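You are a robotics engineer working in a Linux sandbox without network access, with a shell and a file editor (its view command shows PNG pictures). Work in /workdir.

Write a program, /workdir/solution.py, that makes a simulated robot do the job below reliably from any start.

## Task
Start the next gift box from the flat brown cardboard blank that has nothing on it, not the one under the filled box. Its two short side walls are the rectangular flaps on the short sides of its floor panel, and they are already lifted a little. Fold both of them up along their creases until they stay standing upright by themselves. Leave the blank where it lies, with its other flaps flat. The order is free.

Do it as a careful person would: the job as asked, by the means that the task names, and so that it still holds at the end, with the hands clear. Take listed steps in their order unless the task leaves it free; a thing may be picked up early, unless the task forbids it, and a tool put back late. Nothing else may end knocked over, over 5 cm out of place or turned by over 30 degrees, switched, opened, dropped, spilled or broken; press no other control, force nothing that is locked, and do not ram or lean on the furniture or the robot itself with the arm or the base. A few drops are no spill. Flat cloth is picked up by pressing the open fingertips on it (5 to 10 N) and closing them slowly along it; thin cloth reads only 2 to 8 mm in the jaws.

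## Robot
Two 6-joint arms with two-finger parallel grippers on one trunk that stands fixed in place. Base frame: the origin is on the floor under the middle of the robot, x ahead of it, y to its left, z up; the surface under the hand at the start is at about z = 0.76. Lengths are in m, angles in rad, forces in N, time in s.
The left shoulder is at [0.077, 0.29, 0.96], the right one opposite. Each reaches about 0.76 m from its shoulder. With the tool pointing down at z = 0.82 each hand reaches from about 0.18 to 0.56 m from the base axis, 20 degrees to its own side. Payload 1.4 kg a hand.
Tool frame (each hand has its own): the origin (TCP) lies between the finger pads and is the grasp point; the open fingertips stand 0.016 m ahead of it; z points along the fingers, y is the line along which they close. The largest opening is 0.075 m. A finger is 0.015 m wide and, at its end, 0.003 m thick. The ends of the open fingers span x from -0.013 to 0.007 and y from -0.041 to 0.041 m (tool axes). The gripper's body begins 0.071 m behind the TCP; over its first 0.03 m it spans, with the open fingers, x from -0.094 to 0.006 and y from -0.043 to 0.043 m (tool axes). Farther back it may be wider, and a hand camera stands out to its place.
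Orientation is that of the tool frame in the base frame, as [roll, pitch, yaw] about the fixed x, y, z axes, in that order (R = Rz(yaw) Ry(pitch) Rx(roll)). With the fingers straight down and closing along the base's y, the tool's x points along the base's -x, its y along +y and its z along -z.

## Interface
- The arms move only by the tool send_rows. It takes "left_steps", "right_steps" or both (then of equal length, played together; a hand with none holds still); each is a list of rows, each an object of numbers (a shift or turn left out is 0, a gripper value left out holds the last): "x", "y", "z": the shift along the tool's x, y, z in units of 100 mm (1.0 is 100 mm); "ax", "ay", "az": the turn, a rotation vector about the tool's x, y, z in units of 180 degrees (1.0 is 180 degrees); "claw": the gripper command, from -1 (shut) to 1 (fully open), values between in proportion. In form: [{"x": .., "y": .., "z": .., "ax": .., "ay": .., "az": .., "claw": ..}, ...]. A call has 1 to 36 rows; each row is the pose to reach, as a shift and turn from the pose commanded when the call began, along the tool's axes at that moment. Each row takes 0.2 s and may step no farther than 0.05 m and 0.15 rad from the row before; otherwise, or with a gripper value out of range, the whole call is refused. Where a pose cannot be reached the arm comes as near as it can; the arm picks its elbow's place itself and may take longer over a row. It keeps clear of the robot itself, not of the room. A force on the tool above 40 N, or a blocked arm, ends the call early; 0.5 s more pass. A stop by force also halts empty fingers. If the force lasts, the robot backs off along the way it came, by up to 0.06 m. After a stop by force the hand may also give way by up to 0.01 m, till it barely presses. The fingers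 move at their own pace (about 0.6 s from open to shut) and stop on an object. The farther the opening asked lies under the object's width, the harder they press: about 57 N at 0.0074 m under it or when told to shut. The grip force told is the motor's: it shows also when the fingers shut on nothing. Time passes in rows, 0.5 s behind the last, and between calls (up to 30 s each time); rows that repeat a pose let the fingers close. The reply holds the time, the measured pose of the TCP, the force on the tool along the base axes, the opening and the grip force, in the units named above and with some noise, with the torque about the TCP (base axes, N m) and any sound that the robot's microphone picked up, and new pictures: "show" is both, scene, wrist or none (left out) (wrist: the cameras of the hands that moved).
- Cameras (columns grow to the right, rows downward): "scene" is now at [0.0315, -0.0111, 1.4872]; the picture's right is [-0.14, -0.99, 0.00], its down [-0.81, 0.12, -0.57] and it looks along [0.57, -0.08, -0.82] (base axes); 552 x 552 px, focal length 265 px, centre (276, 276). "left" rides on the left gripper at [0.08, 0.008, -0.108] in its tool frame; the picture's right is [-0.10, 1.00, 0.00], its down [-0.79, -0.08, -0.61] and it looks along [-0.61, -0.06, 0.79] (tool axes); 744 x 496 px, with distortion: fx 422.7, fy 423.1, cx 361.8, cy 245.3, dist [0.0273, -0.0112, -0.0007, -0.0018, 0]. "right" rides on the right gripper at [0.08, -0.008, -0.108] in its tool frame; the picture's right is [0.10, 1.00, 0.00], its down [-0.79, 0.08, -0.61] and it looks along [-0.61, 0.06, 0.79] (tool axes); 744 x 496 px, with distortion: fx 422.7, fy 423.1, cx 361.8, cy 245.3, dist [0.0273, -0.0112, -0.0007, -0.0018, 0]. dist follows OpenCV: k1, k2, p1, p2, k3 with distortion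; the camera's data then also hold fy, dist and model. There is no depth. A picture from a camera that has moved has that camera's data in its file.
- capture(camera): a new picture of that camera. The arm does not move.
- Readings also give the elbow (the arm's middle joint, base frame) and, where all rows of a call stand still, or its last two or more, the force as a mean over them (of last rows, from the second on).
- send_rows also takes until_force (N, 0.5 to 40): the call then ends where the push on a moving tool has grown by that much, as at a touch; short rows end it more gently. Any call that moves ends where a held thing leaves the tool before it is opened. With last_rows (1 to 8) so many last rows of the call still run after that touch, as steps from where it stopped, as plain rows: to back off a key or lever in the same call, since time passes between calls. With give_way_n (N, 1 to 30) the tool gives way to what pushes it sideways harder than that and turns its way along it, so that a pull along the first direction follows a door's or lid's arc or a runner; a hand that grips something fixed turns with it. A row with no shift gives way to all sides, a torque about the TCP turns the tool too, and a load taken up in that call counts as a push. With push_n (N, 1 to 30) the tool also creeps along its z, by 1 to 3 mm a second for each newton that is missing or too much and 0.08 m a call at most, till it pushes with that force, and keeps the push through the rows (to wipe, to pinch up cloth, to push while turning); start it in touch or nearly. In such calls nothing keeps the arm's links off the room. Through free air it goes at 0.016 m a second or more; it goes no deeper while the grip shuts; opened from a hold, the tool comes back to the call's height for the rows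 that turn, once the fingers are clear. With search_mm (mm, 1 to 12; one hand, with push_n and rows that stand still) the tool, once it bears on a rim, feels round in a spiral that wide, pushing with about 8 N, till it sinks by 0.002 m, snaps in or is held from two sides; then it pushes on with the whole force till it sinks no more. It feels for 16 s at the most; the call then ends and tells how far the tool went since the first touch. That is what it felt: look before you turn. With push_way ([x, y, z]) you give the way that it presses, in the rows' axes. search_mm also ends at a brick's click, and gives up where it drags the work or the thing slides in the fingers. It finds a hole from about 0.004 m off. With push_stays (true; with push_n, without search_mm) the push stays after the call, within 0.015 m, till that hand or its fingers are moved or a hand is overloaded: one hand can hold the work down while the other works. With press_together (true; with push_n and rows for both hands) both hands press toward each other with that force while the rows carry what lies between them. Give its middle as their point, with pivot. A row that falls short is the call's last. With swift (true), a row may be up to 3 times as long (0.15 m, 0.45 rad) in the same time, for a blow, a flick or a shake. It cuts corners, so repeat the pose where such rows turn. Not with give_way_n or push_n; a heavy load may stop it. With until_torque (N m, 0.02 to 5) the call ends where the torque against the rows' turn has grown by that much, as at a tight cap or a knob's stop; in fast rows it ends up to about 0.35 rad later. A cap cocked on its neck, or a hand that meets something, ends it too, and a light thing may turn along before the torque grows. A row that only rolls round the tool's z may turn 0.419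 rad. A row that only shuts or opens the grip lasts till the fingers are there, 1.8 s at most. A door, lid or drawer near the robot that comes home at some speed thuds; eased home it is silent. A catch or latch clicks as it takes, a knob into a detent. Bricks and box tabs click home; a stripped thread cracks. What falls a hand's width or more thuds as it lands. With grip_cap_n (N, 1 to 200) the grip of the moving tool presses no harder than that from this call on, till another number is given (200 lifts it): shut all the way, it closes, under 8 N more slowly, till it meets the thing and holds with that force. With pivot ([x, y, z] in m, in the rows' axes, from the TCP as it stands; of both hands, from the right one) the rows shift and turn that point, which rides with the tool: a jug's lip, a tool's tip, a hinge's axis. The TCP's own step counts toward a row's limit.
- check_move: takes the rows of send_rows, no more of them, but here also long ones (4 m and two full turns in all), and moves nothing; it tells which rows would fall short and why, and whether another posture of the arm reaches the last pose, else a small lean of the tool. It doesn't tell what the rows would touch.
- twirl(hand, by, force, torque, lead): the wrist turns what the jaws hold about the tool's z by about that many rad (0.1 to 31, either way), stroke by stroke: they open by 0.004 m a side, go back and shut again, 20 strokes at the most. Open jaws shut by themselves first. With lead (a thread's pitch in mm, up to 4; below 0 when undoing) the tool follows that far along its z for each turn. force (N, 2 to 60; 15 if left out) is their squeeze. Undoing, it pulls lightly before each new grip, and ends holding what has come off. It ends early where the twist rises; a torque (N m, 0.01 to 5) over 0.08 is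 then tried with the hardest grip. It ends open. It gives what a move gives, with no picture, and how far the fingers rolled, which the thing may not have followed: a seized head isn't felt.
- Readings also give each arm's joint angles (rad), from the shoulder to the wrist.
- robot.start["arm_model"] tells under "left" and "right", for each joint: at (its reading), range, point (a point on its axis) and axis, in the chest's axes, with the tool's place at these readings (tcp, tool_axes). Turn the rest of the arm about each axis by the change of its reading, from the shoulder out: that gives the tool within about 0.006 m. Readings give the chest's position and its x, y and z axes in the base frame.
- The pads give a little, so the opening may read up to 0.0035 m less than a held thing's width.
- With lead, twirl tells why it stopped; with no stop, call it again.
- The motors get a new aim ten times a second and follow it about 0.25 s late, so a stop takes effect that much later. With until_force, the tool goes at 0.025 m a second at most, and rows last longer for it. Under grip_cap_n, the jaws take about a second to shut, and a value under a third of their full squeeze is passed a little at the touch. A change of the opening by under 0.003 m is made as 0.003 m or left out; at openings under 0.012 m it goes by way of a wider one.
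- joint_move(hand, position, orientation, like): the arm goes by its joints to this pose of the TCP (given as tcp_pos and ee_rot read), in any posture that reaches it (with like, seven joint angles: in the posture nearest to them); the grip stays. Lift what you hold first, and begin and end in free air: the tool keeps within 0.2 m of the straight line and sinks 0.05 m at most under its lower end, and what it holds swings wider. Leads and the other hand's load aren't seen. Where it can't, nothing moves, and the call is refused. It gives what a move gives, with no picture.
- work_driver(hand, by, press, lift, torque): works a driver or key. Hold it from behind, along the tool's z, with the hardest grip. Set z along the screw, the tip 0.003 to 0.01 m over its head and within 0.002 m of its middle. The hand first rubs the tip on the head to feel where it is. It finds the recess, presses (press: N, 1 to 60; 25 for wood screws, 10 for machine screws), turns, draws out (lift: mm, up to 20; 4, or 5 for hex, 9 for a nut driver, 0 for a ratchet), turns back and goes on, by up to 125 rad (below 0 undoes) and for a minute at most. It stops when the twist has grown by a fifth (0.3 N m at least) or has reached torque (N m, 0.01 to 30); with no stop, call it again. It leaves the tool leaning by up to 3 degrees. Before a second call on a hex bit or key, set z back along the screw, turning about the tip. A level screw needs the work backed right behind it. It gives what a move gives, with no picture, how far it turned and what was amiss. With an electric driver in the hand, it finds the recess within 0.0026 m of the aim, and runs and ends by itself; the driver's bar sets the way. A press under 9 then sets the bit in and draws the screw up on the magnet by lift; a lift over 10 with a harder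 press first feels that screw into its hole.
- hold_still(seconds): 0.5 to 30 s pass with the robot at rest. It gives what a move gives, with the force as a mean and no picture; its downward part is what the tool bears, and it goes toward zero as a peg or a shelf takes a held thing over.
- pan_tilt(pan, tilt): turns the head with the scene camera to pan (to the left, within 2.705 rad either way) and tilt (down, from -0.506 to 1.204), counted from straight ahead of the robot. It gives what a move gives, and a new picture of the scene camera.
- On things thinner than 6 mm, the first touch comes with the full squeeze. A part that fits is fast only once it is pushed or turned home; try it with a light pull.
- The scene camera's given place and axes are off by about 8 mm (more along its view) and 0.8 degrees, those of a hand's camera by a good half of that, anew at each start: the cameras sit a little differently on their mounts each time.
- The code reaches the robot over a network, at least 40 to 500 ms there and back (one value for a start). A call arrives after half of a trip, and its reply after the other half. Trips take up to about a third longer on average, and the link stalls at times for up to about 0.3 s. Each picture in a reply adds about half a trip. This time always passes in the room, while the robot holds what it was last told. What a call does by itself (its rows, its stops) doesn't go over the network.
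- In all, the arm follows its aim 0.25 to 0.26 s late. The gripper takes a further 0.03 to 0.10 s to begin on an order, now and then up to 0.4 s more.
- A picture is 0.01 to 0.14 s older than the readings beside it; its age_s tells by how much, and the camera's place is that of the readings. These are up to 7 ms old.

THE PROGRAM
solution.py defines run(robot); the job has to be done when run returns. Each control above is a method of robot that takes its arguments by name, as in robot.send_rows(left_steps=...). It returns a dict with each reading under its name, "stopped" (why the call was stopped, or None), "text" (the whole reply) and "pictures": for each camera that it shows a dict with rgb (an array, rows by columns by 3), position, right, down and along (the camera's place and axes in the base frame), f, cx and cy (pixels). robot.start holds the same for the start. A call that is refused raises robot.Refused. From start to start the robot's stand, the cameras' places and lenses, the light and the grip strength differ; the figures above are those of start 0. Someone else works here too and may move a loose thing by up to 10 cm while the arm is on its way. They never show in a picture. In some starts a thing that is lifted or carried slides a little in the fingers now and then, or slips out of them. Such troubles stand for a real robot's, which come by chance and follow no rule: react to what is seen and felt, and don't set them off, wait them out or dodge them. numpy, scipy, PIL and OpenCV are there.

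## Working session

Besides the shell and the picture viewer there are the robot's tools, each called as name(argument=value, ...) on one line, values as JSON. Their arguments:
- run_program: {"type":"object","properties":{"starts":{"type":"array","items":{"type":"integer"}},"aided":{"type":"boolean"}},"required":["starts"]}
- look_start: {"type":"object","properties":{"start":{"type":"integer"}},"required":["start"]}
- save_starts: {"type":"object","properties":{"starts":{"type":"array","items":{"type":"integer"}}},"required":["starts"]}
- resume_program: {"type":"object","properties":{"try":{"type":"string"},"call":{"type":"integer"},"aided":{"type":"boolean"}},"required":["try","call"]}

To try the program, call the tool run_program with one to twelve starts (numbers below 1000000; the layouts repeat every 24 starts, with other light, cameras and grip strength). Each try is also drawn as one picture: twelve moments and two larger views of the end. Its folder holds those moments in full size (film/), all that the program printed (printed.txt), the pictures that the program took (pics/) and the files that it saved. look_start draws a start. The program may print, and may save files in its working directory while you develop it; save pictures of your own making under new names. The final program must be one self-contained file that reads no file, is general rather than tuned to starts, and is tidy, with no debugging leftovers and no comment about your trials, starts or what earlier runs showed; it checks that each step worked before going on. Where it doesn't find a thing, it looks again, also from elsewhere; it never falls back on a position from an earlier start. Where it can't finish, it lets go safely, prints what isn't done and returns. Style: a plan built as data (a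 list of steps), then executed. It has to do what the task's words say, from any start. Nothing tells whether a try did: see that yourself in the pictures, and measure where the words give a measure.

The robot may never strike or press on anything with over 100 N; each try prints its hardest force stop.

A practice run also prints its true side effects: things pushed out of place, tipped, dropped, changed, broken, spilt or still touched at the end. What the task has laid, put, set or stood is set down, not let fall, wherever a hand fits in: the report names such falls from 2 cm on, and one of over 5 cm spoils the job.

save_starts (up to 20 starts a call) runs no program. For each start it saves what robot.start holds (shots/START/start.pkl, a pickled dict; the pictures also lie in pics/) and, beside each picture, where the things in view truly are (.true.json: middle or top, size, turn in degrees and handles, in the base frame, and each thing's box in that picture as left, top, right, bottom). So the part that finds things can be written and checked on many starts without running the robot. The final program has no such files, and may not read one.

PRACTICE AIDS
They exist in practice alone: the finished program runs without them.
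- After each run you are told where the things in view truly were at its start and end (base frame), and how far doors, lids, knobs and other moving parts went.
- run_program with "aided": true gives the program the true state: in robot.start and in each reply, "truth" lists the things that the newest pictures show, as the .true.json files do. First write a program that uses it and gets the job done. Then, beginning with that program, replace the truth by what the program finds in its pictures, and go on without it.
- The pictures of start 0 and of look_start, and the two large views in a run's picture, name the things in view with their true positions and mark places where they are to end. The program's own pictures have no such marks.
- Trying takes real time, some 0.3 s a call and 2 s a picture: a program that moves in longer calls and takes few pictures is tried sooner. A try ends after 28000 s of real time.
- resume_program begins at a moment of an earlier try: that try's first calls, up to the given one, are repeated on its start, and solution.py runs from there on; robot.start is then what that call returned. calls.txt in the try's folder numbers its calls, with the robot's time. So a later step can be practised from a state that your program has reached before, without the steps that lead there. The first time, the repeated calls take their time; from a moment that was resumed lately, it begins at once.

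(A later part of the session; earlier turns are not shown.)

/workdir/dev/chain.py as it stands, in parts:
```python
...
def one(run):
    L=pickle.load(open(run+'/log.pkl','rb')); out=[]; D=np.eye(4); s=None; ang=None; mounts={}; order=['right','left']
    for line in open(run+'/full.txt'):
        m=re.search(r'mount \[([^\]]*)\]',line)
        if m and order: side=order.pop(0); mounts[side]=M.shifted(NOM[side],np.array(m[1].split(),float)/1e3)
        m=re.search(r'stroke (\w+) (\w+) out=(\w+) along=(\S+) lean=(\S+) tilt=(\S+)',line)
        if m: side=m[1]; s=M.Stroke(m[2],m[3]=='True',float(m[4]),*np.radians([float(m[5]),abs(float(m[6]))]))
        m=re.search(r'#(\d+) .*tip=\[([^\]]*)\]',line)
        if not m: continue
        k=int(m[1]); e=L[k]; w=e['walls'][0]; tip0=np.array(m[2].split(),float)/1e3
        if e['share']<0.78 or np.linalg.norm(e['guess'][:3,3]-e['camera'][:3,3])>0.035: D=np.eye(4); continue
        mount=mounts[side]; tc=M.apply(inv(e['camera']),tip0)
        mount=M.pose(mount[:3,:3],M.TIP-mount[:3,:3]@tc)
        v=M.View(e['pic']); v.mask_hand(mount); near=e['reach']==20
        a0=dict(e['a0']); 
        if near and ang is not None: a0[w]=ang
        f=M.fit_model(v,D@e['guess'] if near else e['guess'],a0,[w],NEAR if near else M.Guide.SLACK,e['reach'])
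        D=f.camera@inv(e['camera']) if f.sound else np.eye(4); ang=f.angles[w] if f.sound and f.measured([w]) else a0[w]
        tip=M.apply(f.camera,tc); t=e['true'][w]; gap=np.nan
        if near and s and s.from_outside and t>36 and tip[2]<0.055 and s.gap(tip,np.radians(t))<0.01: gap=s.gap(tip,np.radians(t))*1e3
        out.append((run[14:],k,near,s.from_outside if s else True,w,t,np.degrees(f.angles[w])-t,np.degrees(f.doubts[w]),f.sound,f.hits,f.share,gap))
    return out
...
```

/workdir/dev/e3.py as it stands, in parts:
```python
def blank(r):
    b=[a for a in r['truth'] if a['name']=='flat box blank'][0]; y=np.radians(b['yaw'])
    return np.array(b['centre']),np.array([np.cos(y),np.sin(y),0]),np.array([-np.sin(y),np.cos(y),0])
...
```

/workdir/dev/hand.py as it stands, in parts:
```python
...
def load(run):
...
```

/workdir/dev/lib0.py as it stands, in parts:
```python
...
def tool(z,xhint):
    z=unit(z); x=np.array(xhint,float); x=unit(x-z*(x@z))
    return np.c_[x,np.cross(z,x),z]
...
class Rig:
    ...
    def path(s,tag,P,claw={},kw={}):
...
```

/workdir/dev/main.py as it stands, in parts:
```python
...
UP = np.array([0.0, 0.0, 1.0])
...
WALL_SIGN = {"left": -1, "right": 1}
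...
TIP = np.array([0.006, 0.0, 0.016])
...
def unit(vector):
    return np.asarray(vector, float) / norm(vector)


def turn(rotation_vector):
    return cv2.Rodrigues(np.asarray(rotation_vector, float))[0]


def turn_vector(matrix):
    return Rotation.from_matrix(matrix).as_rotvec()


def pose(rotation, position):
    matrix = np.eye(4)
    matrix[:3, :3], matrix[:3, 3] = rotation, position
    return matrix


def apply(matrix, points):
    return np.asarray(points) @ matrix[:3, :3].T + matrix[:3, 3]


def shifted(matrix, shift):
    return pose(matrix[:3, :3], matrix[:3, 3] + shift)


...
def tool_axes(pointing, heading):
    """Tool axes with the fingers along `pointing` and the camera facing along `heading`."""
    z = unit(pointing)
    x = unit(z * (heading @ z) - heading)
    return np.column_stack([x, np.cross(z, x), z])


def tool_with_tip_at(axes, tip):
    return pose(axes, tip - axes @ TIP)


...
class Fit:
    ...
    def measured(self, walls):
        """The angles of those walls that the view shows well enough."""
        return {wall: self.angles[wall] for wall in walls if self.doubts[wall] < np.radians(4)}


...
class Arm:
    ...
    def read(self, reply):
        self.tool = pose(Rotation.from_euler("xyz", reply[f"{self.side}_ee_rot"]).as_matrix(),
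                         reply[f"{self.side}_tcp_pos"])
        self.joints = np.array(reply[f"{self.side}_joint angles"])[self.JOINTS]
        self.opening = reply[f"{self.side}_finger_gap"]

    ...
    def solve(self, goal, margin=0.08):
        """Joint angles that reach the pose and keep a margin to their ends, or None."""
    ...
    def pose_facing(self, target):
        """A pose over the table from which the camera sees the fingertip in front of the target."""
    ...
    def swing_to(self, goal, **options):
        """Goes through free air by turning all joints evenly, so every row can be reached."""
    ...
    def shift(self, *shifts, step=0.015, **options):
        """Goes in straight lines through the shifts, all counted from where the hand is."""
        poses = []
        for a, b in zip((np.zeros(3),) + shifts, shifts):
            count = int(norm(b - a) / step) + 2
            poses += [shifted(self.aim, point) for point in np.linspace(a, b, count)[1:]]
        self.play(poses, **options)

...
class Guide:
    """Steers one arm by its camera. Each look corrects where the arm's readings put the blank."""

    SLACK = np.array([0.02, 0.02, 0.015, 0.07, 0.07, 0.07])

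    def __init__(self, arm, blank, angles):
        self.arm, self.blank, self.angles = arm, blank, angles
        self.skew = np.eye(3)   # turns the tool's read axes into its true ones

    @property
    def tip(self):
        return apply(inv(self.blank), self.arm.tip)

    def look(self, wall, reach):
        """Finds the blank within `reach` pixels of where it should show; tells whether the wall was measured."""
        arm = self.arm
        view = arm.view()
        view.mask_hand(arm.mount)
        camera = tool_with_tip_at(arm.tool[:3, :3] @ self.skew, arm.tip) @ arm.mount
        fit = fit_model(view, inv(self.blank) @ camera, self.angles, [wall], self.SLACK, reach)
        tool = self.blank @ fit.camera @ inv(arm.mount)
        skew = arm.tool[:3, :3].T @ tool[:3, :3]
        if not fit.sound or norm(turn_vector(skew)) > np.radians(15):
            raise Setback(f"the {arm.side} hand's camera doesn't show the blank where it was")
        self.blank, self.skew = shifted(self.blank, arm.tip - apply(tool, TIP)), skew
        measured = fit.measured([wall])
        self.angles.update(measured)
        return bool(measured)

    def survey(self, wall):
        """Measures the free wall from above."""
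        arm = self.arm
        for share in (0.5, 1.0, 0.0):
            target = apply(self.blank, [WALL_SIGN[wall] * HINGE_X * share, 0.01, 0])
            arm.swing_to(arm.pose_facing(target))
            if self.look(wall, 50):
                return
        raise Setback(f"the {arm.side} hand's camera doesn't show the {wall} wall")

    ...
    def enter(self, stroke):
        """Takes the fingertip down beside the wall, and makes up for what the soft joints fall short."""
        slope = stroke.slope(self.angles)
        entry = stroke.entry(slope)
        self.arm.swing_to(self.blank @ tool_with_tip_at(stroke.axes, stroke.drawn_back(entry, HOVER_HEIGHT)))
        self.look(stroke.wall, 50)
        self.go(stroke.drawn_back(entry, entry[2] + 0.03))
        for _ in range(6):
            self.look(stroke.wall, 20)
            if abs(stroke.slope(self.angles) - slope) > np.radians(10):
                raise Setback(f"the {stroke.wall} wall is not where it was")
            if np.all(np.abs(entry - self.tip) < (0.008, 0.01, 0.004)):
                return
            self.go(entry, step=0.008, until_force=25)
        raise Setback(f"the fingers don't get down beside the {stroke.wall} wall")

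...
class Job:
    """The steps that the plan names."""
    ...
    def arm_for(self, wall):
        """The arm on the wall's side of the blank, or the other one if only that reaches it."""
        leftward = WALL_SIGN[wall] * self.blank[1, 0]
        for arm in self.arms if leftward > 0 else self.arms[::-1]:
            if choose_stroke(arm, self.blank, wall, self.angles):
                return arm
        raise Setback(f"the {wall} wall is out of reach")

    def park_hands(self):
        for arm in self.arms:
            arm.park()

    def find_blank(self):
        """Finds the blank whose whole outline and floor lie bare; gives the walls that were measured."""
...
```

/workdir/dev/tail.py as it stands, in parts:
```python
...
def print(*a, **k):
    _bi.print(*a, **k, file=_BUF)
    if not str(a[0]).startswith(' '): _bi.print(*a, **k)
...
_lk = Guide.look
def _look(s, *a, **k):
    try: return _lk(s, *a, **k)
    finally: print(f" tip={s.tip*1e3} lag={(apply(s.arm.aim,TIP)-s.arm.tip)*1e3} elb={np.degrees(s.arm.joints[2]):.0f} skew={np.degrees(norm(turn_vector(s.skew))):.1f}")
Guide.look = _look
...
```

View /workdir/dev/v.png

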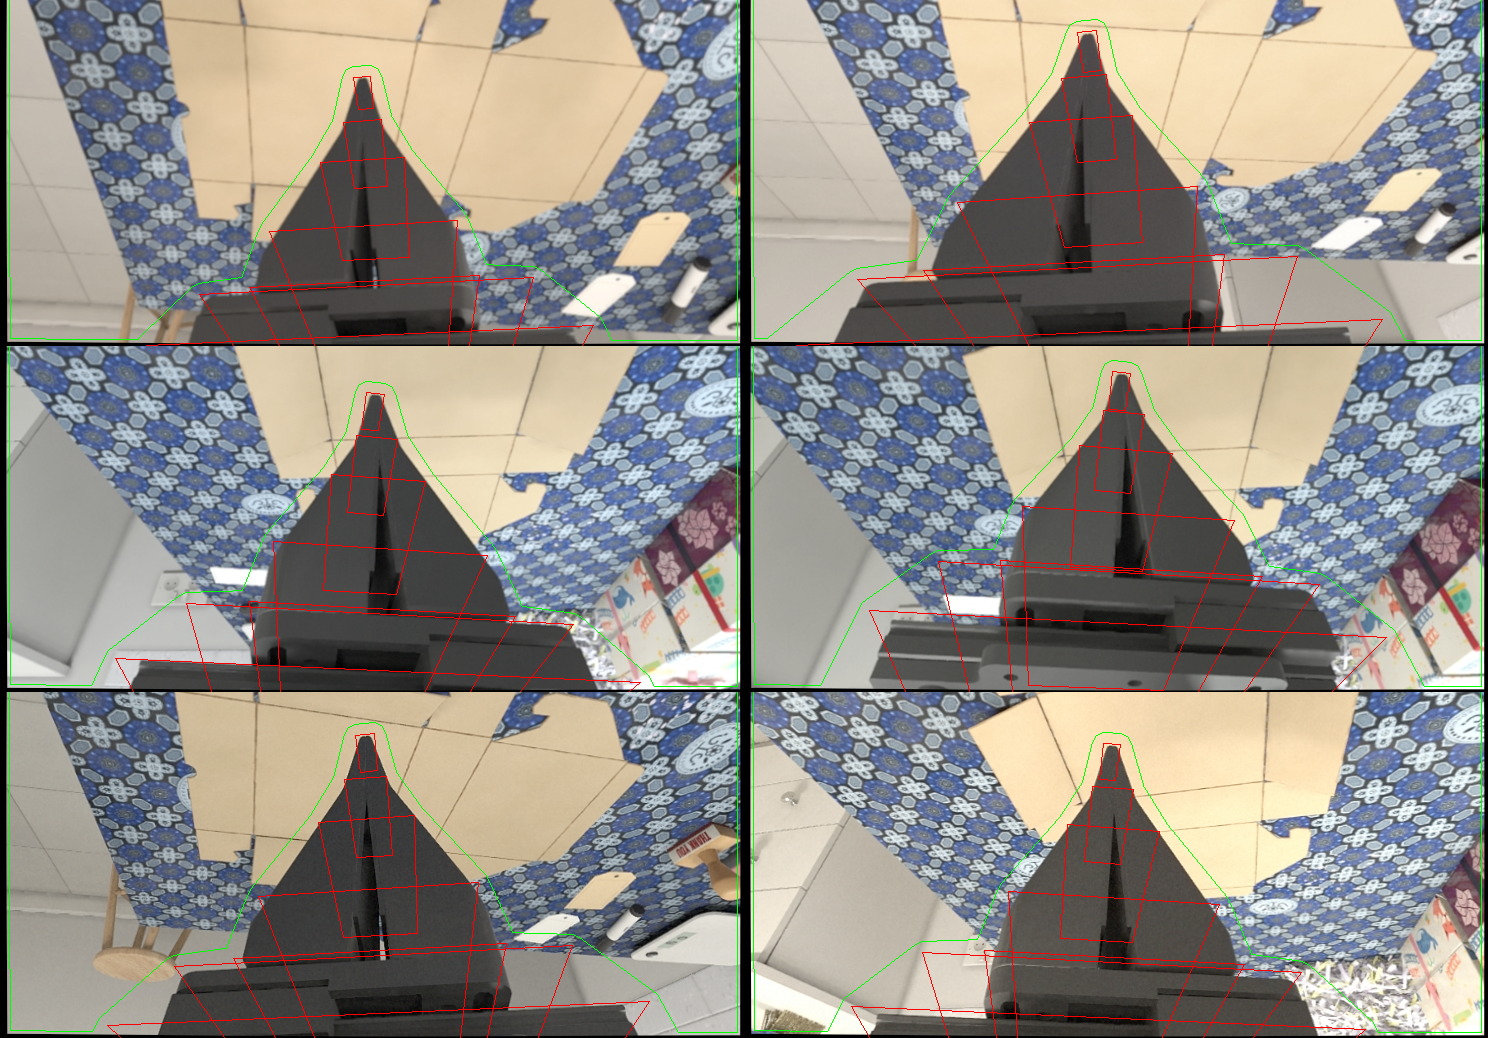

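```bash
cd /workdir; python - <<'E'
s=open('dev/main.py').read()
def rep(a,b,n=1):
    global s
    assert s.count(a)==n,(s.count(a),a)
    s=s.replace(a,b)
rep('''    SLACK = np.array([0.02, 0.02, 0.015, 0.07, 0.07, 0.07])
''','''    # How far off the camera's pose may be, and how many pixels the blank's edges then.
    AFTER_SWING = np.array([0.02, 0.02, 0.015, 0.07, 0.07, 0.07]), 50
    AFTER_SHIFT = np.array([0.005, 0.005, 0.004, 0.01, 0.01, 0.015]), 20
''')
rep('''    def look(self, wall, reach):
        """Finds the blank within `reach` pixels of where it should show; tells whether the wall was measured."""
''','''    def look(self, wall, slack, reach):
        """Finds the blank near where it should show; tells whether the wall was measured."""
''')
rep("[wall], self.SLACK, reach)","[wall], slack, reach)")
rep('''        skew = arm.tool[:3, :3].T @ tool[:3, :3]
        if not fit.sound or norm(turn_vector(skew)) > np.radians(15):
''','''        shift, skew = arm.tip - apply(tool, TIP), arm.tool[:3, :3].T @ tool[:3, :3]
        if not fit.sound or norm(shift) > 4 * slack[0] or norm(turn_vector(skew)) > np.radians(15):
''')
rep("shifted(self.blank, arm.tip - apply(tool, TIP)), skew","shifted(self.blank, shift), skew")
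rep("self.look(wall, 50)","self.look(wall, *self.AFTER_SWING)")
rep("self.look(stroke.wall, 50)","self.look(stroke.wall, *self.AFTER_SWING)")
rep("self.look(stroke.wall, 20)","self.look(stroke.wall, *self.AFTER_SHIFT)",2)
open('dev/main.py','w').write(s)
t=open('dev/tail.py').read()
t=t.replace('''    try: return _lk(s, *a, **k)
    finally: print(f" tip=''','''    b = s.blank
    try: return _lk(s, *a, **k)
    finally: print(f" shift={norm((s.blank-b)[:3,3])*1e3:.0f} tip=''')
open('dev/tail.py','w').write(t)
for n in ('chain','replay'):
    c=open(f'dev/{n}.py').read().replace("M.Guide.SLACK","M.Guide.AFTER_SWING[0]"); open(f'dev/{n}.py','w').write(c)
E
cat > dev/force3.py <<'E'

# ---- drags the blank elsewhere with a fingertip, then starts afresh from the readings as they are
_run2 = run
def run(robot):
    job = Job(robot); job.park_hands(); job.find_blank()
    mode = int(job.blank[0, 3] > 0.45) + int(job.blank[0, 3] > 0.485)
    move, spot = DRAGS[mode]
    arm = job.arms[1]; target = apply(job.blank, [*spot, 0]); heading = unit((target - arm.points[0]) * [1, 1, 0])
    axes = tool_axes(0.5 * heading - UP, heading)
    arm.swing_to(tool_with_tip_at(axes, target + UP * 0.09)); arm.shift(-UP * 0.075, step=0.008)
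    inv_ = arm.aim[:3, :3].T
    r = robot.send_rows(right_steps=[dict(claw=-1)] * 15, push_n=8, push_way=(inv_ @ -UP).tolist())
    rows = [dict(zip('xyz', (inv_ @ np.r_[move, 0] * 10 * k / 24).tolist())) for k in range(1, 25)]
    r = robot.send_rows(right_steps=rows, push_n=8, push_way=(inv_ @ -UP).tolist())
    r = robot.send_rows(right_steps=[dict(zip('xyz', (inv_ @ UP * 0.2 * k).tolist())) for k in range(1, 8)])
    r = robot.joint_move(hand='right', position=[0.3, -0.2, 1.0], orientation=[3.14, 0, 3.14])
    r = robot.capture(camera='right'); l = robot.capture(camera='left')
    robot.start = {**robot.start, **robot.hold_still(seconds=0.5), 'pictures': {**r['pictures'], **l['pictures']}}
    _run2(robot)
E
(cat dev/main.py dev/tail.py dev/force3.py; echo "DRAGS = {0: ((-0.05, 0.07), (0, 0.03)), 1: ((-0.02, -0.09), (0, 0.0)), 2: ((0.04, 0.03), (0, 0.03))}") > solution.py; python -c "import solution"
```

```text
(no output)
```

run_program(starts=[30,11,14], aided=true)

```text
start 30: the program crashed; ended at 11 s after 5 calls; force stops 0; side effects: none; picture: runs/021_start30/film.png
truly, at the start (base frame, m): lower blank left wall middle [0.42, 0.06, 0.776], turned to 30.0 degrees (shut 90.0, open 0.0); lower blank right wall middle [0.584, -0.103, 0.776], turned to 30.0 degrees (shut 90.0, open 0.0); lower blank left back tab middle [0.487, 0.135, 0.761], turned to 0.0 degrees (shut 90.0, open 0.0); lower blank front wall middle [0.432, -0.092, 0.761], turned to 0.0 degrees (shut 90.0, open 0.0); lower blank right front tab middle [0.512, -0.176, 0.761], turned to -0.0 degrees (shut 90.0, open 0.0); lower blank left front tab middle [0.347, -0.011, 0.761], turned to 0.0 degrees (shut 90.0, open 0.0); lower blank left lid wing middle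 [0.559, 0.191, 0.761], turned to 0.0 degrees (shut 90.0, open 0.0); flat box blank middle [0.502, -0.021, 0.761], turned -45.0 degrees; gift with a red bow middle [0.391, 0.401, 0.859], turned -44.0 degrees; lower blank back wall middle [0.572, 0.049, 0.761], turned to 0.0 degrees (shut 90.0, open 0.0); maroon gift middle [0.39, 0.403, 0.792], turned -45.0 degrees; lower blank lid middle [0.642, 0.119, 0.761], turned to -0.0 degrees (shut 90.0, open 0.0); lower blank tuck flap middle [0.699, 0.175, 0.761], turned to -0.0 degrees (shut 90.0, open 0.0); lower blank right back tab middle [0.658, -0.036, 0.761], turned to 0.0 degrees (shut 90.0, open 0.0); lower blank right lid wing middle [0.714, 0.036, 0.761], turned to 0.0 degrees (shut 90.0, open 0.0)
truly, at the end (base frame, m): lower blank left wall middle [0.42, 0.06, 0.776], turned to 30.0 degrees (shut 90.0, open 0.0); lower blank right wall middle [0.584, -0.103, 0.776], turned to 30.0 degrees (shut 90.0, open 0.0); gift with a red bow middle [0.391, 0.401, 0.859], turned -44.0 degrees; maroon gift middle [0.39, 0.403, 0.792], turned -45.0 degrees; lower blank right front tab middle [0.512, -0.176, 0.761], turned to -0.0 degrees (shut 90.0, open 0.0); lower blank front wall middle [0.432, -0.092, 0.761], turned to 0.0 degrees (shut 90.0, open 0.0); lower blank left back tab middle [0.487, 0.135, 0.761], turned to 0.0 degrees (shut 90.0, open 0.0); gift with a pink bow middle [0.529, 0.536, 0.859], turned -46.0 degrees; lower blank left lid wing middle [0.559, 0.191, 0.761], turned to 0.0 degrees (shut 90.0, open 0.0); lower blank left front tab middle [0.347, -0.011, 0.761], turned to 0.0 degrees (shut 90.0, open 0.0); flat box blank middle [0.502, -0.021, 0.761], turned -45.0 degrees; tape dispenser middle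 [0.424, 0.657, 0.805], turned -53.0 degrees
truly, parts that move: lower blank left wall turns from 90 (shut) to 0 (open) degrees: 30 at the start, 30 to 30 on the way, 30 at the end; lower blank right wall turns from 90 (shut) to 0 (open) degrees: 30 at the start, 30 to 30 on the way, 30 at the end; lower blank left back tab turns from 90 (shut) to 0 (open) degrees: 0 at the start, 0 to 0 on the way, 0 at the end; lower blank front wall turns from 90 (shut) to 0 (open) degrees: 0 at the start, 0 to 0 on the way, 0 at the end; lower blank right front tab turns from 90 (shut) to 0 (open) degrees: -0 at the start, -0 to -0 on the way, -0 at the end; lower blank left front tab turns from 90 (shut) to 0 (open) degrees: 0 at the start, 0 to 0 on the way, 0 at the end; lower blank left lid wing turns from 90 (shut) to 0 (open) degrees: 0 at the start, 0 to 0 on the way, 0 at the end; lower blank back wall turns from 90 (shut) to 0 (open) degrees: 0 at the start, 0 to 0 on the way, 0 at the end
Traceback (most recent call last):
  File "solution.py", line 883, in run
    job = Job(robot); job.park_hands(); job.find_blank()
                                        ~~~~~~~~~~~~~~^^
  File "solution.py", line 771, in find_blank
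    fit = fit_model(view, inv(rough) @ view.camera, self.angles, WALL_SIGN, self.HEAD_SLACK, 12)
  File "solution.py", line 851, in fit_model
    _LOG.append(dict(pic=_T['pic'], known=view.known > 0.5, guess=camera, a0=a0, walls=list(walls), reach=reach, camera=f.camera, angles=f.angles,
                         ~~^^^^^^^
KeyError: 'pic'

start 11: the program crashed; ended at 13 s after 5 calls; force stops 0; side effects: none; picture: runs/021_start11/film.png
truly, at the start (base frame, m): lower blank left wall middle [0.35, 0.131, 0.776], turned to 30.0 degrees (shut 90.0, open 0.0); lower blank right wall middle [0.513, -0.032, 0.776], turned to 30.0 degrees (shut 90.0, open 0.0); lower blank left back tab middle [0.417, 0.206, 0.761], turned to 0.0 degrees (shut 90.0, open 0.0); lower blank front wall middle [0.361, -0.021, 0.761], turned to 0.0 degrees (shut 90.0, open 0.0); lower blank right front tab middle [0.442, -0.106, 0.761], turned to -0.0 degrees (shut 90.0, open 0.0); lower blank left lid wing middle [0.488, 0.262, 0.761], turned to 0.0 degrees (shut 90.0, open 0.0); lower blank left front tab middle [0.276, 0.06, 0.761], turned to 0.0 degrees (shut 90.0, open 0.0); lower blank back wall middle [0.502, 0.12, 0.761], turned to 0.0 degrees (shut 90.0, open 0.0); flat box blank middle [0.431, 0.049, 0.761], turned -45.0 degrees; lower blank lid middle [0.571, 0.19, 0.761], turned to -0.0 degrees (shut 90.0, open 0.0); gift with a red bow middle [0.32, 0.472, 0.859], turned -44.0 degrees; maroon gift middle [0.32, 0.474, 0.792], turned -45.0 degrees; lower blank tuck flap middle [0.628, 0.246, 0.761], turned to -0.0 degrees (shut 90.0, open 0.0); lower blank right back tab middle [0.588, 0.035, 0.761], turned to 0.0 degrees (shut 90.0, open 0.0); lower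 blank right lid wing middle [0.643, 0.107, 0.761], turned to 0.0 degrees (shut 90.0, open 0.0); rubber stamp middle [0.739, 0.343, 0.797], turned -53.0 degrees
truly, at the end (base frame, m): lower blank left wall middle [0.35, 0.131, 0.776], turned to 30.0 degrees (shut 90.0, open 0.0); lower blank right wall middle [0.513, -0.032, 0.776], turned to 30.0 degrees (shut 90.0, open 0.0); gift with a red bow middle [0.32, 0.472, 0.859], turned -44.0 degrees; maroon gift middle [0.32, 0.474, 0.792], turned -45.0 degrees; lower blank left back tab middle [0.417, 0.206, 0.761], turned to 0.0 degrees (shut 90.0, open 0.0); lower blank left lid wing middle [0.488, 0.262, 0.761], turned to 0.0 degrees (shut 90.0, open 0.0); lower blank right front tab middle [0.442, -0.106, 0.761], turned to -0.0 degrees (shut 90.0, open 0.0); lower blank left front tab middle [0.276, 0.06, 0.761], turned to 0.0 degrees (shut 90.0, open 0.0); lower blank back wall middle [0.502, 0.12, 0.761], turned to 0.0 degrees (shut 90.0, open 0.0); gift with a pink bow middle [0.458, 0.607, 0.859], turned -46.0 degrees; lower blank front wall middle [0.361, -0.021, 0.761], turned to 0.0 degrees (shut 90.0, open 0.0); flat box blank middle [0.431, 0.049, 0.761], turned -45.0 degrees; lower blank lid middle [0.571, 0.19, 0.761], turned to -0.0 degrees (shut 90.0, open 0.0); lower blank tuck flap middle [0.628, 0.246, 0.761], turned to -0.0 degrees (shut 90.0, open 0.0)
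truly, parts that move: lower blank left wall turns from 90 (shut) to 0 (open) degrees: 30 at the start, 30 to 30 on the way, 30 at the end; lower blank right wall turns from 90 (shut) to 0 (open) degrees: 30 at the start, 30 to 30 on the way, 30 at the end; lower blank left back tab turns from 90 (shut) to 0 (open) degrees: 0 at the start, 0 to 0 on the way, 0 at the end; lower blank front wall turns from 90 (shut) to 0 (open) degrees: 0 at the start, 0 to 0 on the way, 0 at the end; lower blank right front tab turns from 90 (shut) to 0 (open) degrees: -0 at the start, -0 to -0 on the way, -0 at the end; lower blank left lid wing turns from 90 (shut) to 0 (open) degrees: 0 at the start, 0 to 0 on the way, 0 at the end; lower blank left front tab turns from 90 (shut) to 0 (open) degrees: 0 at the start, 0 to 0 on the way, 0 at the end; lower blank back wall turns from 90 (shut) to 0 (open) degrees: 0 at the start, 0 to 0 on the way, 0 at the end
Traceback (most recent call last):
  File "solution.py", line 883, in run
    job = Job(robot); job.park_hands(); job.find_blank()
                                        ~~~~~~~~~~~~~~^^
  File "solution.py", line 771, in find_blank
    fit = fit_model(view, inv(rough) @ view.camera, self.angles, WALL_SIGN, self.HEAD_SLACK, 12)
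  File "solution.py", line 851, in fit_model
    _LOG.append(dict(pic=_T['pic'], known=view.known > 0.5, guess=camera, a0=a0, walls=list(walls), reach=reach, camera=f.camera, angles=f.angles,
                         ~~^^^^^^^
KeyError: 'pic'

start 14: the program crashed; ended at 12 s after 5 calls; force stops 0; side effects: none; picture: runs/021_start14/film.png
truly, at the start (base frame, m): lower blank left wall middle [0.385, 0.096, 0.776], turned to 30.0 degrees (shut 90.0, open 0.0); lower blank right wall middle [0.548, -0.067, 0.776], turned to 30.0 degrees (shut 90.0, open 0.0); lower blank front wall middle [0.396, -0.056, 0.761], turned to 0.0 degrees (shut 90.0, open 0.0); lower blank left back tab middle [0.452, 0.17, 0.761], turned to 0.0 degrees (shut 90.0, open 0.0); lower blank right front tab middle [0.477, -0.141, 0.761], turned to -0.0 degrees (shut 90.0, open 0.0); lower blank left front tab middle [0.311, 0.025, 0.761], turned to 0.0 degrees (shut 90.0, open 0.0); lower blank left lid wing middle [0.524, 0.226, 0.761], turned to 0.0 degrees (shut 90.0, open 0.0); flat box blank middle [0.467, 0.014, 0.761], turned -45.0 degrees; lower blank back wall middle [0.537, 0.085, 0.761], turned to 0.0 degrees (shut 90.0, open 0.0); gift with a red bow middle [0.356, 0.436, 0.859], turned -44.0 degrees; maroon gift middle [0.355, 0.438, 0.792], turned -45.0 degrees; lower blank lid middle [0.607, 0.154, 0.761], turned to -0.0 degrees (shut 90.0, open 0.0); lower blank right back tab middle [0.623, -0.001, 0.761], turned to 0.0 degrees (shut 90.0, open 0.0); lower blank tuck flap middle [0.663, 0.211, 0.761], turned to -0.0 degrees (shut 90.0, open 0.0); lower blank right lid wing middle [0.679, 0.071, 0.761], turned to 0.0 degrees (shut 90.0, open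 0.0); gift with a pink bow middle [0.494, 0.571, 0.859], turned -46.0 degrees
truly, at the end (base frame, m): lower blank left wall middle [0.385, 0.096, 0.776], turned to 30.0 degrees (shut 90.0, open 0.0); lower blank right wall middle [0.548, -0.067, 0.776], turned to 30.0 degrees (shut 90.0, open 0.0); gift with a red bow middle [0.356, 0.436, 0.859], turned -44.0 degrees; maroon gift middle [0.355, 0.438, 0.792], turned -45.0 degrees; lower blank left back tab middle [0.452, 0.17, 0.761], turned to 0.0 degrees (shut 90.0, open 0.0); lower blank right front tab middle [0.477, -0.141, 0.761], turned to -0.0 degrees (shut 90.0, open 0.0); lower blank left lid wing middle [0.524, 0.226, 0.761], turned to 0.0 degrees (shut 90.0, open 0.0); lower blank front wall middle [0.396, -0.056, 0.761], turned to 0.0 degrees (shut 90.0, open 0.0); gift with a pink bow middle [0.494, 0.571, 0.859], turned -46.0 degrees; lower blank left front tab middle [0.311, 0.025, 0.761], turned to 0.0 degrees (shut 90.0, open 0.0); lower blank back wall middle [0.537, 0.085, 0.761], turned to 0.0 degrees (shut 90.0, open 0.0); flat box blank middle [0.467, 0.014, 0.761], turned -45.0 degrees; lower blank lid middle [0.607, 0.154, 0.761], turned to -0.0 degrees (shut 90.0, open 0.0)
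truly, parts that move: lower blank left wall turns from 90 (shut) to 0 (open) degrees: 30 at the start, 30 to 30 on the way, 30 at the end; lower blank right wall turns from 90 (shut) to 0 (open) degrees: 30 at the start, 30 to 30 on the way, 30 at the end; lower blank front wall turns from 90 (shut) to 0 (open) degrees: 0 at the start, 0 to 0 on the way, 0 at the end; lower blank left back tab turns from 90 (shut) to 0 (open) degrees: 0 at the start, 0 to 0 on the way, 0 at the end; lower blank right front tab turns from 90 (shut) to 0 (open) degrees: -0 at the start, -0 to -0 on the way, -0 at the end; lower blank left front tab turns from 90 (shut) to 0 (open) degrees: 0 at the start, 0 to 0 on the way, 0 at the end; lower blank left lid wing turns from 90 (shut) to 0 (open) degrees: 0 at the start, 0 to 0 on the way, 0 at the end; lower blank back wall turns from 90 (shut) to 0 (open) degrees: 0 at the start, 0 to 0 on the way, 0 at the end
Traceback (most recent call last):
  File "solution.py", line 883, in run
    job = Job(robot); job.park_hands(); job.find_blank()
                                        ~~~~~~~~~~~~~~^^
  File "solution.py", line 771, in find_blank
    fit = fit_model(view, inv(rough) @ view.camera, self.angles, WALL_SIGN, self.HEAD_SLACK, 12)
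  File "solution.py", line 851, in fit_model
    _LOG.append(dict(pic=_T['pic'], known=view.known > 0.5, guess=camera, a0=a0, walls=list(walls), reach=reach, camera=f.camera, angles=f.angles,
                         ~~^^^^^^^
KeyError: 'pic'
```

```bash
cd /workdir; sed -i "s/pic=_T\['pic'\]/pic=_T.get('pic')/" dev/tail.py; grep -c AFTER_SHIFT dev/main.py; cp dev/main.py dev/main_v8.py; (cat dev/main.py dev/tail.py dev/force3.py; echo "DRAGS = {0: ((-0.05, 0.07), (0, 0.03)), 1: ((-0.02, -0.09), (0, 0.0)), 2: ((0.04, 0.03), (0, 0.03))}") > solution.py; python -c "import solution" && echo ok; ls runs | tail -4
```

```text
3
ok
020_start27
021_start11
021_start14
021_start30
```

run_program(starts=[14], aided=true)

```text
start 14: the program ran to its end; ended at 149 s after 87 calls; force stops 0; side effects: none; picture: runs/022_start14/film.png
truly, at the start (base frame, m): lower blank left wall middle [0.385, 0.096, 0.776], turned to 30.0 degrees (shut 90.0, open 0.0); lower blank right wall middle [0.548, -0.067, 0.776], turned to 30.0 degrees (shut 90.0, open 0.0); lower blank front wall middle [0.396, -0.056, 0.761], turned to 0.0 degrees (shut 90.0, open 0.0); lower blank left back tab middle [0.452, 0.17, 0.761], turned to 0.0 degrees (shut 90.0, open 0.0); lower blank right front tab middle [0.477, -0.141, 0.761], turned to -0.0 degrees (shut 90.0, open 0.0); lower blank left front tab middle [0.311, 0.025, 0.761], turned to 0.0 degrees (shut 90.0, open 0.0); lower blank left lid wing middle [0.524, 0.226, 0.761], turned to 0.0 degrees (shut 90.0, open 0.0); flat box blank middle [0.467, 0.014, 0.761], turned -45.0 degrees; lower blank back wall middle [0.537, 0.085, 0.761], turned to 0.0 degrees (shut 90.0, open 0.0); gift with a red bow middle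 [0.356, 0.436, 0.859], turned -44.0 degrees; maroon gift middle [0.355, 0.438, 0.792], turned -45.0 degrees; lower blank lid middle [0.607, 0.154, 0.761], turned to -0.0 degrees (shut 90.0, open 0.0); lower blank right back tab middle [0.623, -0.001, 0.761], turned to 0.0 degrees (shut 90.0, open 0.0); lower blank tuck flap middle [0.663, 0.211, 0.761], turned to -0.0 degrees (shut 90.0, open 0.0); lower blank right lid wing middle [0.679, 0.071, 0.761], turned to 0.0 degrees (shut 90.0, open 0.0); gift with a pink bow middle [0.494, 0.571, 0.859], turned -46.0 degrees
truly, at the end (base frame, m): lower blank left wall middle [0.406, 0.037, 0.791], turned to 90.4 degrees (shut 90.0, open 0.0); lower blank right wall middle [0.536, -0.088, 0.791], turned to 89.3 degrees (shut 90.0, open 0.0); gift with a red bow middle [0.356, 0.436, 0.859], turned -44.0 degrees; maroon gift middle [0.355, 0.438, 0.792], turned -45.0 degrees; lower blank right front tab middle [0.484, -0.18, 0.761], turned to 0.4 degrees (shut 90.0, open 0.0); lower blank front wall middle [0.402, -0.097, 0.761], turned to 0.0 degrees (shut 90.0, open 0.0); lower blank left back tab middle [0.453, 0.131, 0.761], turned to 0.0 degrees (shut 90.0, open 0.0); lower blank left lid wing middle [0.524, 0.188, 0.761], turned to 0.0 degrees (shut 90.0, open 0.0); gift with a pink bow middle [0.494, 0.571, 0.859], turned -46.0 degrees; lower blank left front tab middle [0.315, -0.018, 0.761], turned to 0.1 degrees (shut 90.0, open 0.0); flat box blank middle [0.471, -0.025, 0.761], turned -44.0 degrees; lower blank back wall middle [0.54, 0.046, 0.761], turned to -0.0 degrees (shut 90.0, open 0.0)
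truly, parts that move: lower blank left wall turns from 90 (shut) to 0 (open) degrees: 30 at the start, 28.9 to 90.4 on the way, 90.4 at the end; lower blank right wall turns from 90 (shut) to 0 (open) degrees: 30 at the start, 27.2 to 89.3 on the way, 89.3 at the end; lower blank front wall turns from 90 (shut) to 0 (open) degrees: 0 at the start, 0 to 0.6 on the way, 0 at the end; lower blank left back tab turns from 90 (shut) to 0 (open) degrees: 0 at the start, 0 to 0.2 on the way, 0 at the end; lower blank right front tab turns from 90 (shut) to 0 (open) degrees: -0 at the start, -0 to 0.6 on the way, 0.4 at the end; lower blank left front tab turns from 90 (shut) to 0 (open) degrees: 0 at the start, 0 to 0.2 on the way, 0.1 at the end; lower blank left lid wing turns from 90 (shut) to 0 (open) degrees: 0 at the start, 0 to 0.1 on the way, 0 at the end; lower blank back wall turns from 90 (shut) to 0 (open) degrees: 0 at the start, -0.1 to 0.1 on the way, -0 at the end
Both side walls stand upright.
```

```bash
cd /workdir; cat > dev/reachmap.py <<'E'
import sys,pickle; sys.path.insert(0,'/workdir/dev')
import numpy as np, main as M
from multiprocessing import Pool
class R: start=pickle.load(open('/workdir/shots/0/start.pkl','rb'))
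job=M.Job(R)
for arm in job.arms:
    ahead=np.array([1.,0,0]); place=arm.points[0]*[1,1,0]+ahead*.25+M.UP*(M.TABLE_Z+M.PARK_HEIGHT)
    arm.joints=arm.solve(M.tool_with_tip_at(M.tool_axes(.4*ahead-M.UP,ahead),place))
def one(a):
    x,y,yaw=a; job.blank=M.pose(M.turn(M.UP*np.radians(yaw)),[x,y,M.TABLE_Z]); s=''
    for w in ('left','right'):
        try:
            arm=job.arm_for(w); c=arm.side[0].upper()
            try:
                arm.pose_facing(M.apply(job.blank,job.BACKDROPS[0])); arm.pose_facing(M.apply(job.blank,[M.WALL_SIGN[w]*M.HINGE_X*.5,.01,0]))
            except M.Setback: c=c.lower()
            s+=c
        except M.Setback: s+='-'
    return s
xs=np.arange(.33,.611,.035); ys=np.arange(.16,-.131,-.035)
for yaw in map(float,sys.argv[1:]):
    with Pool() as p: r=p.map(one,[(x,y,yaw) for y in ys for x in xs])
    print('yaw',yaw,'\n  y\\x  '+' '.join(f'{x:.2f}' for x in xs))
    for i,y in enumerate(ys): print(f'{y:6.2f} '+' '.join(f'{s:^4}' for s in r[i*len(xs):(i+1)*len(xs)]))
E
time python dev/reachmap.py -45; (cat dev/main.py dev/tail.py dev/force3.py; echo "DRAGS = {0: ((-0.10, 0.05), (0, 0.03)), 1: ((-0.02, -0.09), (0, 0.0)), 2: ((0.05, 0.07), (0, 0.03))}") > solution.py
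```

```text
yaw -45.0 
  y\x  0.33 0.36 0.40 0.43 0.47 0.50 0.54 0.57 0.61
  0.16  LR   LR   LR   LR   LR   LR   L-   L-   L- 
  0.12  LR   LR   LR   LR   LR   LR   L-   L-   L- 
  0.09  LR   LR   LR   LR   LR   LR   LR   L-   L- 
  0.05  LR   LR   LR   LR   LR   LR   LR   L-   L- 
  0.02  LR   LR   LR   LR   LR   LR   LR   L-   L- 
 -0.02  LR   LR   LR   LR   LR   LR   LR   L-   L- 
 -0.05  LR   LR   LR   LR   LR   LR   LR   L-   L- 
 -0.09  LR   LR   LR   LR   LR   LR   LR   L-   L- 
 -0.12  LR   LR   LR   LR   LR   LR   LR   L-   L- 
real	0m44.440s
user	1m24.572s
sys	0m0.044s
```

run_program(starts=[30,11], aided=true)

```text
start 30: the program ran to its end; ended at 134 s after 88 calls; force stops 0; side effects: none; picture: runs/023_start30/film.png
truly, at the start (base frame, m): lower blank left wall middle [0.42, 0.06, 0.776], turned to 30.0 degrees (shut 90.0, open 0.0); lower blank right wall middle [0.584, -0.103, 0.776], turned to 30.0 degrees (shut 90.0, open 0.0); lower blank left back tab middle [0.487, 0.135, 0.761], turned to 0.0 degrees (shut 90.0, open 0.0); lower blank front wall middle [0.432, -0.092, 0.761], turned to 0.0 degrees (shut 90.0, open 0.0); lower blank right front tab middle [0.512, -0.176, 0.761], turned to -0.0 degrees (shut 90.0, open 0.0); lower blank left front tab middle [0.347, -0.011, 0.761], turned to 0.0 degrees (shut 90.0, open 0.0); lower blank left lid wing middle [0.559, 0.191, 0.761], turned to 0.0 degrees (shut 90.0, open 0.0); flat box blank middle [0.502, -0.021, 0.761], turned -45.0 degrees; gift with a red bow middle [0.391, 0.401, 0.859], turned -44.0 degrees; lower blank back wall middle [0.572, 0.049, 0.761], turned to 0.0 degrees (shut 90.0, open 0.0); maroon gift middle [0.39, 0.403, 0.792], turned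 -45.0 degrees; lower blank lid middle [0.642, 0.119, 0.761], turned to -0.0 degrees (shut 90.0, open 0.0); lower blank tuck flap middle [0.699, 0.175, 0.761], turned to -0.0 degrees (shut 90.0, open 0.0); lower blank right back tab middle [0.658, -0.036, 0.761], turned to 0.0 degrees (shut 90.0, open 0.0); lower blank right lid wing middle [0.714, 0.036, 0.761], turned to 0.0 degrees (shut 90.0, open 0.0)
truly, at the end (base frame, m): lower blank left wall middle [0.452, 0.048, 0.791], turned to 90.0 degrees (shut 90.0, open 0.0); lower blank right wall middle [0.58, -0.078, 0.791], turned to 89.6 degrees (shut 90.0, open 0.0); gift with a red bow middle [0.391, 0.401, 0.859], turned -44.0 degrees; maroon gift middle [0.39, 0.403, 0.792], turned -45.0 degrees; gift with a pink bow middle [0.529, 0.536, 0.859], turned -46.0 degrees; lower blank left back tab middle [0.499, 0.141, 0.761], turned to 0.0 degrees (shut 90.0, open 0.0); lower blank front wall middle [0.447, -0.086, 0.761], turned to 0.0 degrees (shut 90.0, open 0.0); lower blank right front tab middle [0.529, -0.17, 0.761], turned to 0.1 degrees (shut 90.0, open 0.0); lower blank left lid wing middle [0.57, 0.198, 0.761], turned to 0.0 degrees (shut 90.0, open 0.0); lower blank left front tab middle [0.361, -0.007, 0.761], turned to 0.0 degrees (shut 90.0, open 0.0); tape dispenser middle [0.424, 0.657, 0.805], turned -53.0 degrees; flat box blank middle [0.516, -0.015, 0.761], turned -44.0 degrees
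truly, parts that move: lower blank left wall turns from 90 (shut) to 0 (open) degrees: 30 at the start, 29.8 to 90 on the way, 90 at the end; lower blank right wall turns from 90 (shut) to 0 (open) degrees: 30 at the start, 29.9 to 89.6 on the way, 89.6 at the end; lower blank left back tab turns from 90 (shut) to 0 (open) degrees: 0 at the start, 0 to 0.2 on the way, 0 at the end; lower blank front wall turns from 90 (shut) to 0 (open) degrees: 0 at the start, 0 to 0.1 on the way, 0 at the end; lower blank right front tab turns from 90 (shut) to 0 (open) degrees: -0 at the start, -0 to 0.2 on the way, 0.1 at the end; lower blank left front tab turns from 90 (shut) to 0 (open) degrees: 0 at the start, 0 to 0.2 on the way, 0 at the end; lower blank left lid wing turns from 90 (shut) to 0 (open) degrees: 0 at the start, 0 to 0.2 on the way, 0 at the end; lower blank back wall turns from 90 (shut) to 0 (open) degrees: 0 at the start, 0 to 0.2 on the way, 0 at the end
Both side walls stand upright.

start 11: the program ran to its end; ended at 160 s after 89 calls; force stops 0; side effects: blank was pushed out of place; picture: runs/023_start11/film.png
truly, at the start (base frame, m): lower blank left wall middle [0.35, 0.131, 0.776], turned to 30.0 degrees (shut 90.0, open 0.0); lower blank right wall middle [0.513, -0.032, 0.776], turned to 30.0 degrees (shut 90.0, open 0.0); lower blank left back tab middle [0.417, 0.206, 0.761], turned to 0.0 degrees (shut 90.0, open 0.0); lower blank front wall middle [0.361, -0.021, 0.761], turned to 0.0 degrees (shut 90.0, open 0.0); lower blank right front tab middle [0.442, -0.106, 0.761], turned to -0.0 degrees (shut 90.0, open 0.0); lower blank left lid wing middle [0.488, 0.262, 0.761], turned to 0.0 degrees (shut 90.0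, open 0.0); lower blank left front tab middle [0.276, 0.06, 0.761], turned to 0.0 degrees (shut 90.0, open 0.0); lower blank back wall middle [0.502, 0.12, 0.761], turned to 0.0 degrees (shut 90.0, open 0.0); flat box blank middle [0.431, 0.049, 0.761], turned -45.0 degrees; lower blank lid middle [0.571, 0.19, 0.761], turned to -0.0 degrees (shut 90.0, open 0.0); gift with a red bow middle [0.32, 0.472, 0.859], turned -44.0 degrees; maroon gift middle [0.32, 0.474, 0.792], turned -45.0 degrees; lower blank tuck flap middle [0.628, 0.246, 0.761], turned to -0.0 degrees (shut 90.0, open 0.0); lower blank right back tab middle [0.588, 0.035, 0.761], turned to 0.0 degrees (shut 90.0, open 0.0); lower blank right lid wing middle [0.643, 0.107, 0.761], turned to 0.0 degrees (shut 90.0, open 0.0); rubber stamp middle [0.739, 0.343, 0.797], turned -53.0 degrees
truly, at the end (base frame, m): lower blank left wall middle [0.338, 0.155, 0.791], turned to 89.8 degrees (shut 90.0, open 0.0); lower blank right wall middle [0.464, 0.028, 0.791], turned to 90.7 degrees (shut 90.0, open 0.0); gift with a red bow middle [0.32, 0.472, 0.859], turned -44.0 degrees; lower blank left back tab middle [0.387, 0.248, 0.761], turned to 0.4 degrees (shut 90.0, open 0.0); maroon gift middle [0.32, 0.474, 0.792], turned -45.0 degrees; lower blank left lid wing middle [0.459, 0.303, 0.761], turned to 0.0 degrees (shut 90.0, open 0.0); lower blank left front tab middle [0.246, 0.102, 0.761], turned to 0.3 degrees (shut 90.0, open 0.0); lower blank back wall middle [0.472, 0.161, 0.761], turned to -0.0 degrees (shut 90.0, open 0.0); flat box blank middle [0.401, 0.091, 0.761], turned -45.0 degrees; lower blank lid middle [0.542, 0.231, 0.761], turned to -0.0 degrees (shut 90.0, open 0.0); lower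 blank right front tab middle [0.411, -0.064, 0.761], turned to 0.3 degrees (shut 90.0, open 0.0); gift with a pink bow middle [0.458, 0.607, 0.859], turned -46.0 degrees; lower blank front wall middle [0.33, 0.021, 0.761], turned to 0.0 degrees (shut 90.0, open 0.0); lower blank tuck flap middle [0.598, 0.287, 0.761], turned to 0.0 degrees (shut 90.0, open 0.0); lower blank right back tab middle [0.557, 0.076, 0.761], turned to 0.2 degrees (shut 90.0, open 0.0); lower blank right lid wing middle [0.613, 0.148, 0.761], turned to 0.0 degrees (shut 90.0, open 0.0)
truly, parts that move: lower blank left wall turns from 90 (shut) to 0 (open) degrees: 30 at the start, 30 to 89.8 on the way, 89.8 at the end; lower blank right wall turns from 90 (shut) to 0 (open) degrees: 30 at the start, 29.2 to 90.7 on the way, 90.7 at the end; lower blank left back tab turns from 90 (shut) to 0 (open) degrees: 0 at the start, 0 to 0.6 on the way, 0.4 at the end; lower blank front wall turns from 90 (shut) to 0 (open) degrees: 0 at the start, 0 to 0.2 on the way, 0 at the end; lower blank right front tab turns from 90 (shut) to 0 (open) degrees: -0 at the start, -0 to 0.4 on the way, 0.3 at the end; lower blank left lid wing turns from 90 (shut) to 0 (open) degrees: 0 at the start, 0 to 0.2 on the way, 0 at the end; lower blank left front tab turns from 90 (shut) to 0 (open) degrees: 0 at the start, 0 to 0.4 on the way, 0.3 at the end; lower blank back wall turns from 90 (shut) to 0 (open) degrees: 0 at the start, -0.1 to 0.1 on the way, -0 at the end
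Both side walls stand upright.
```

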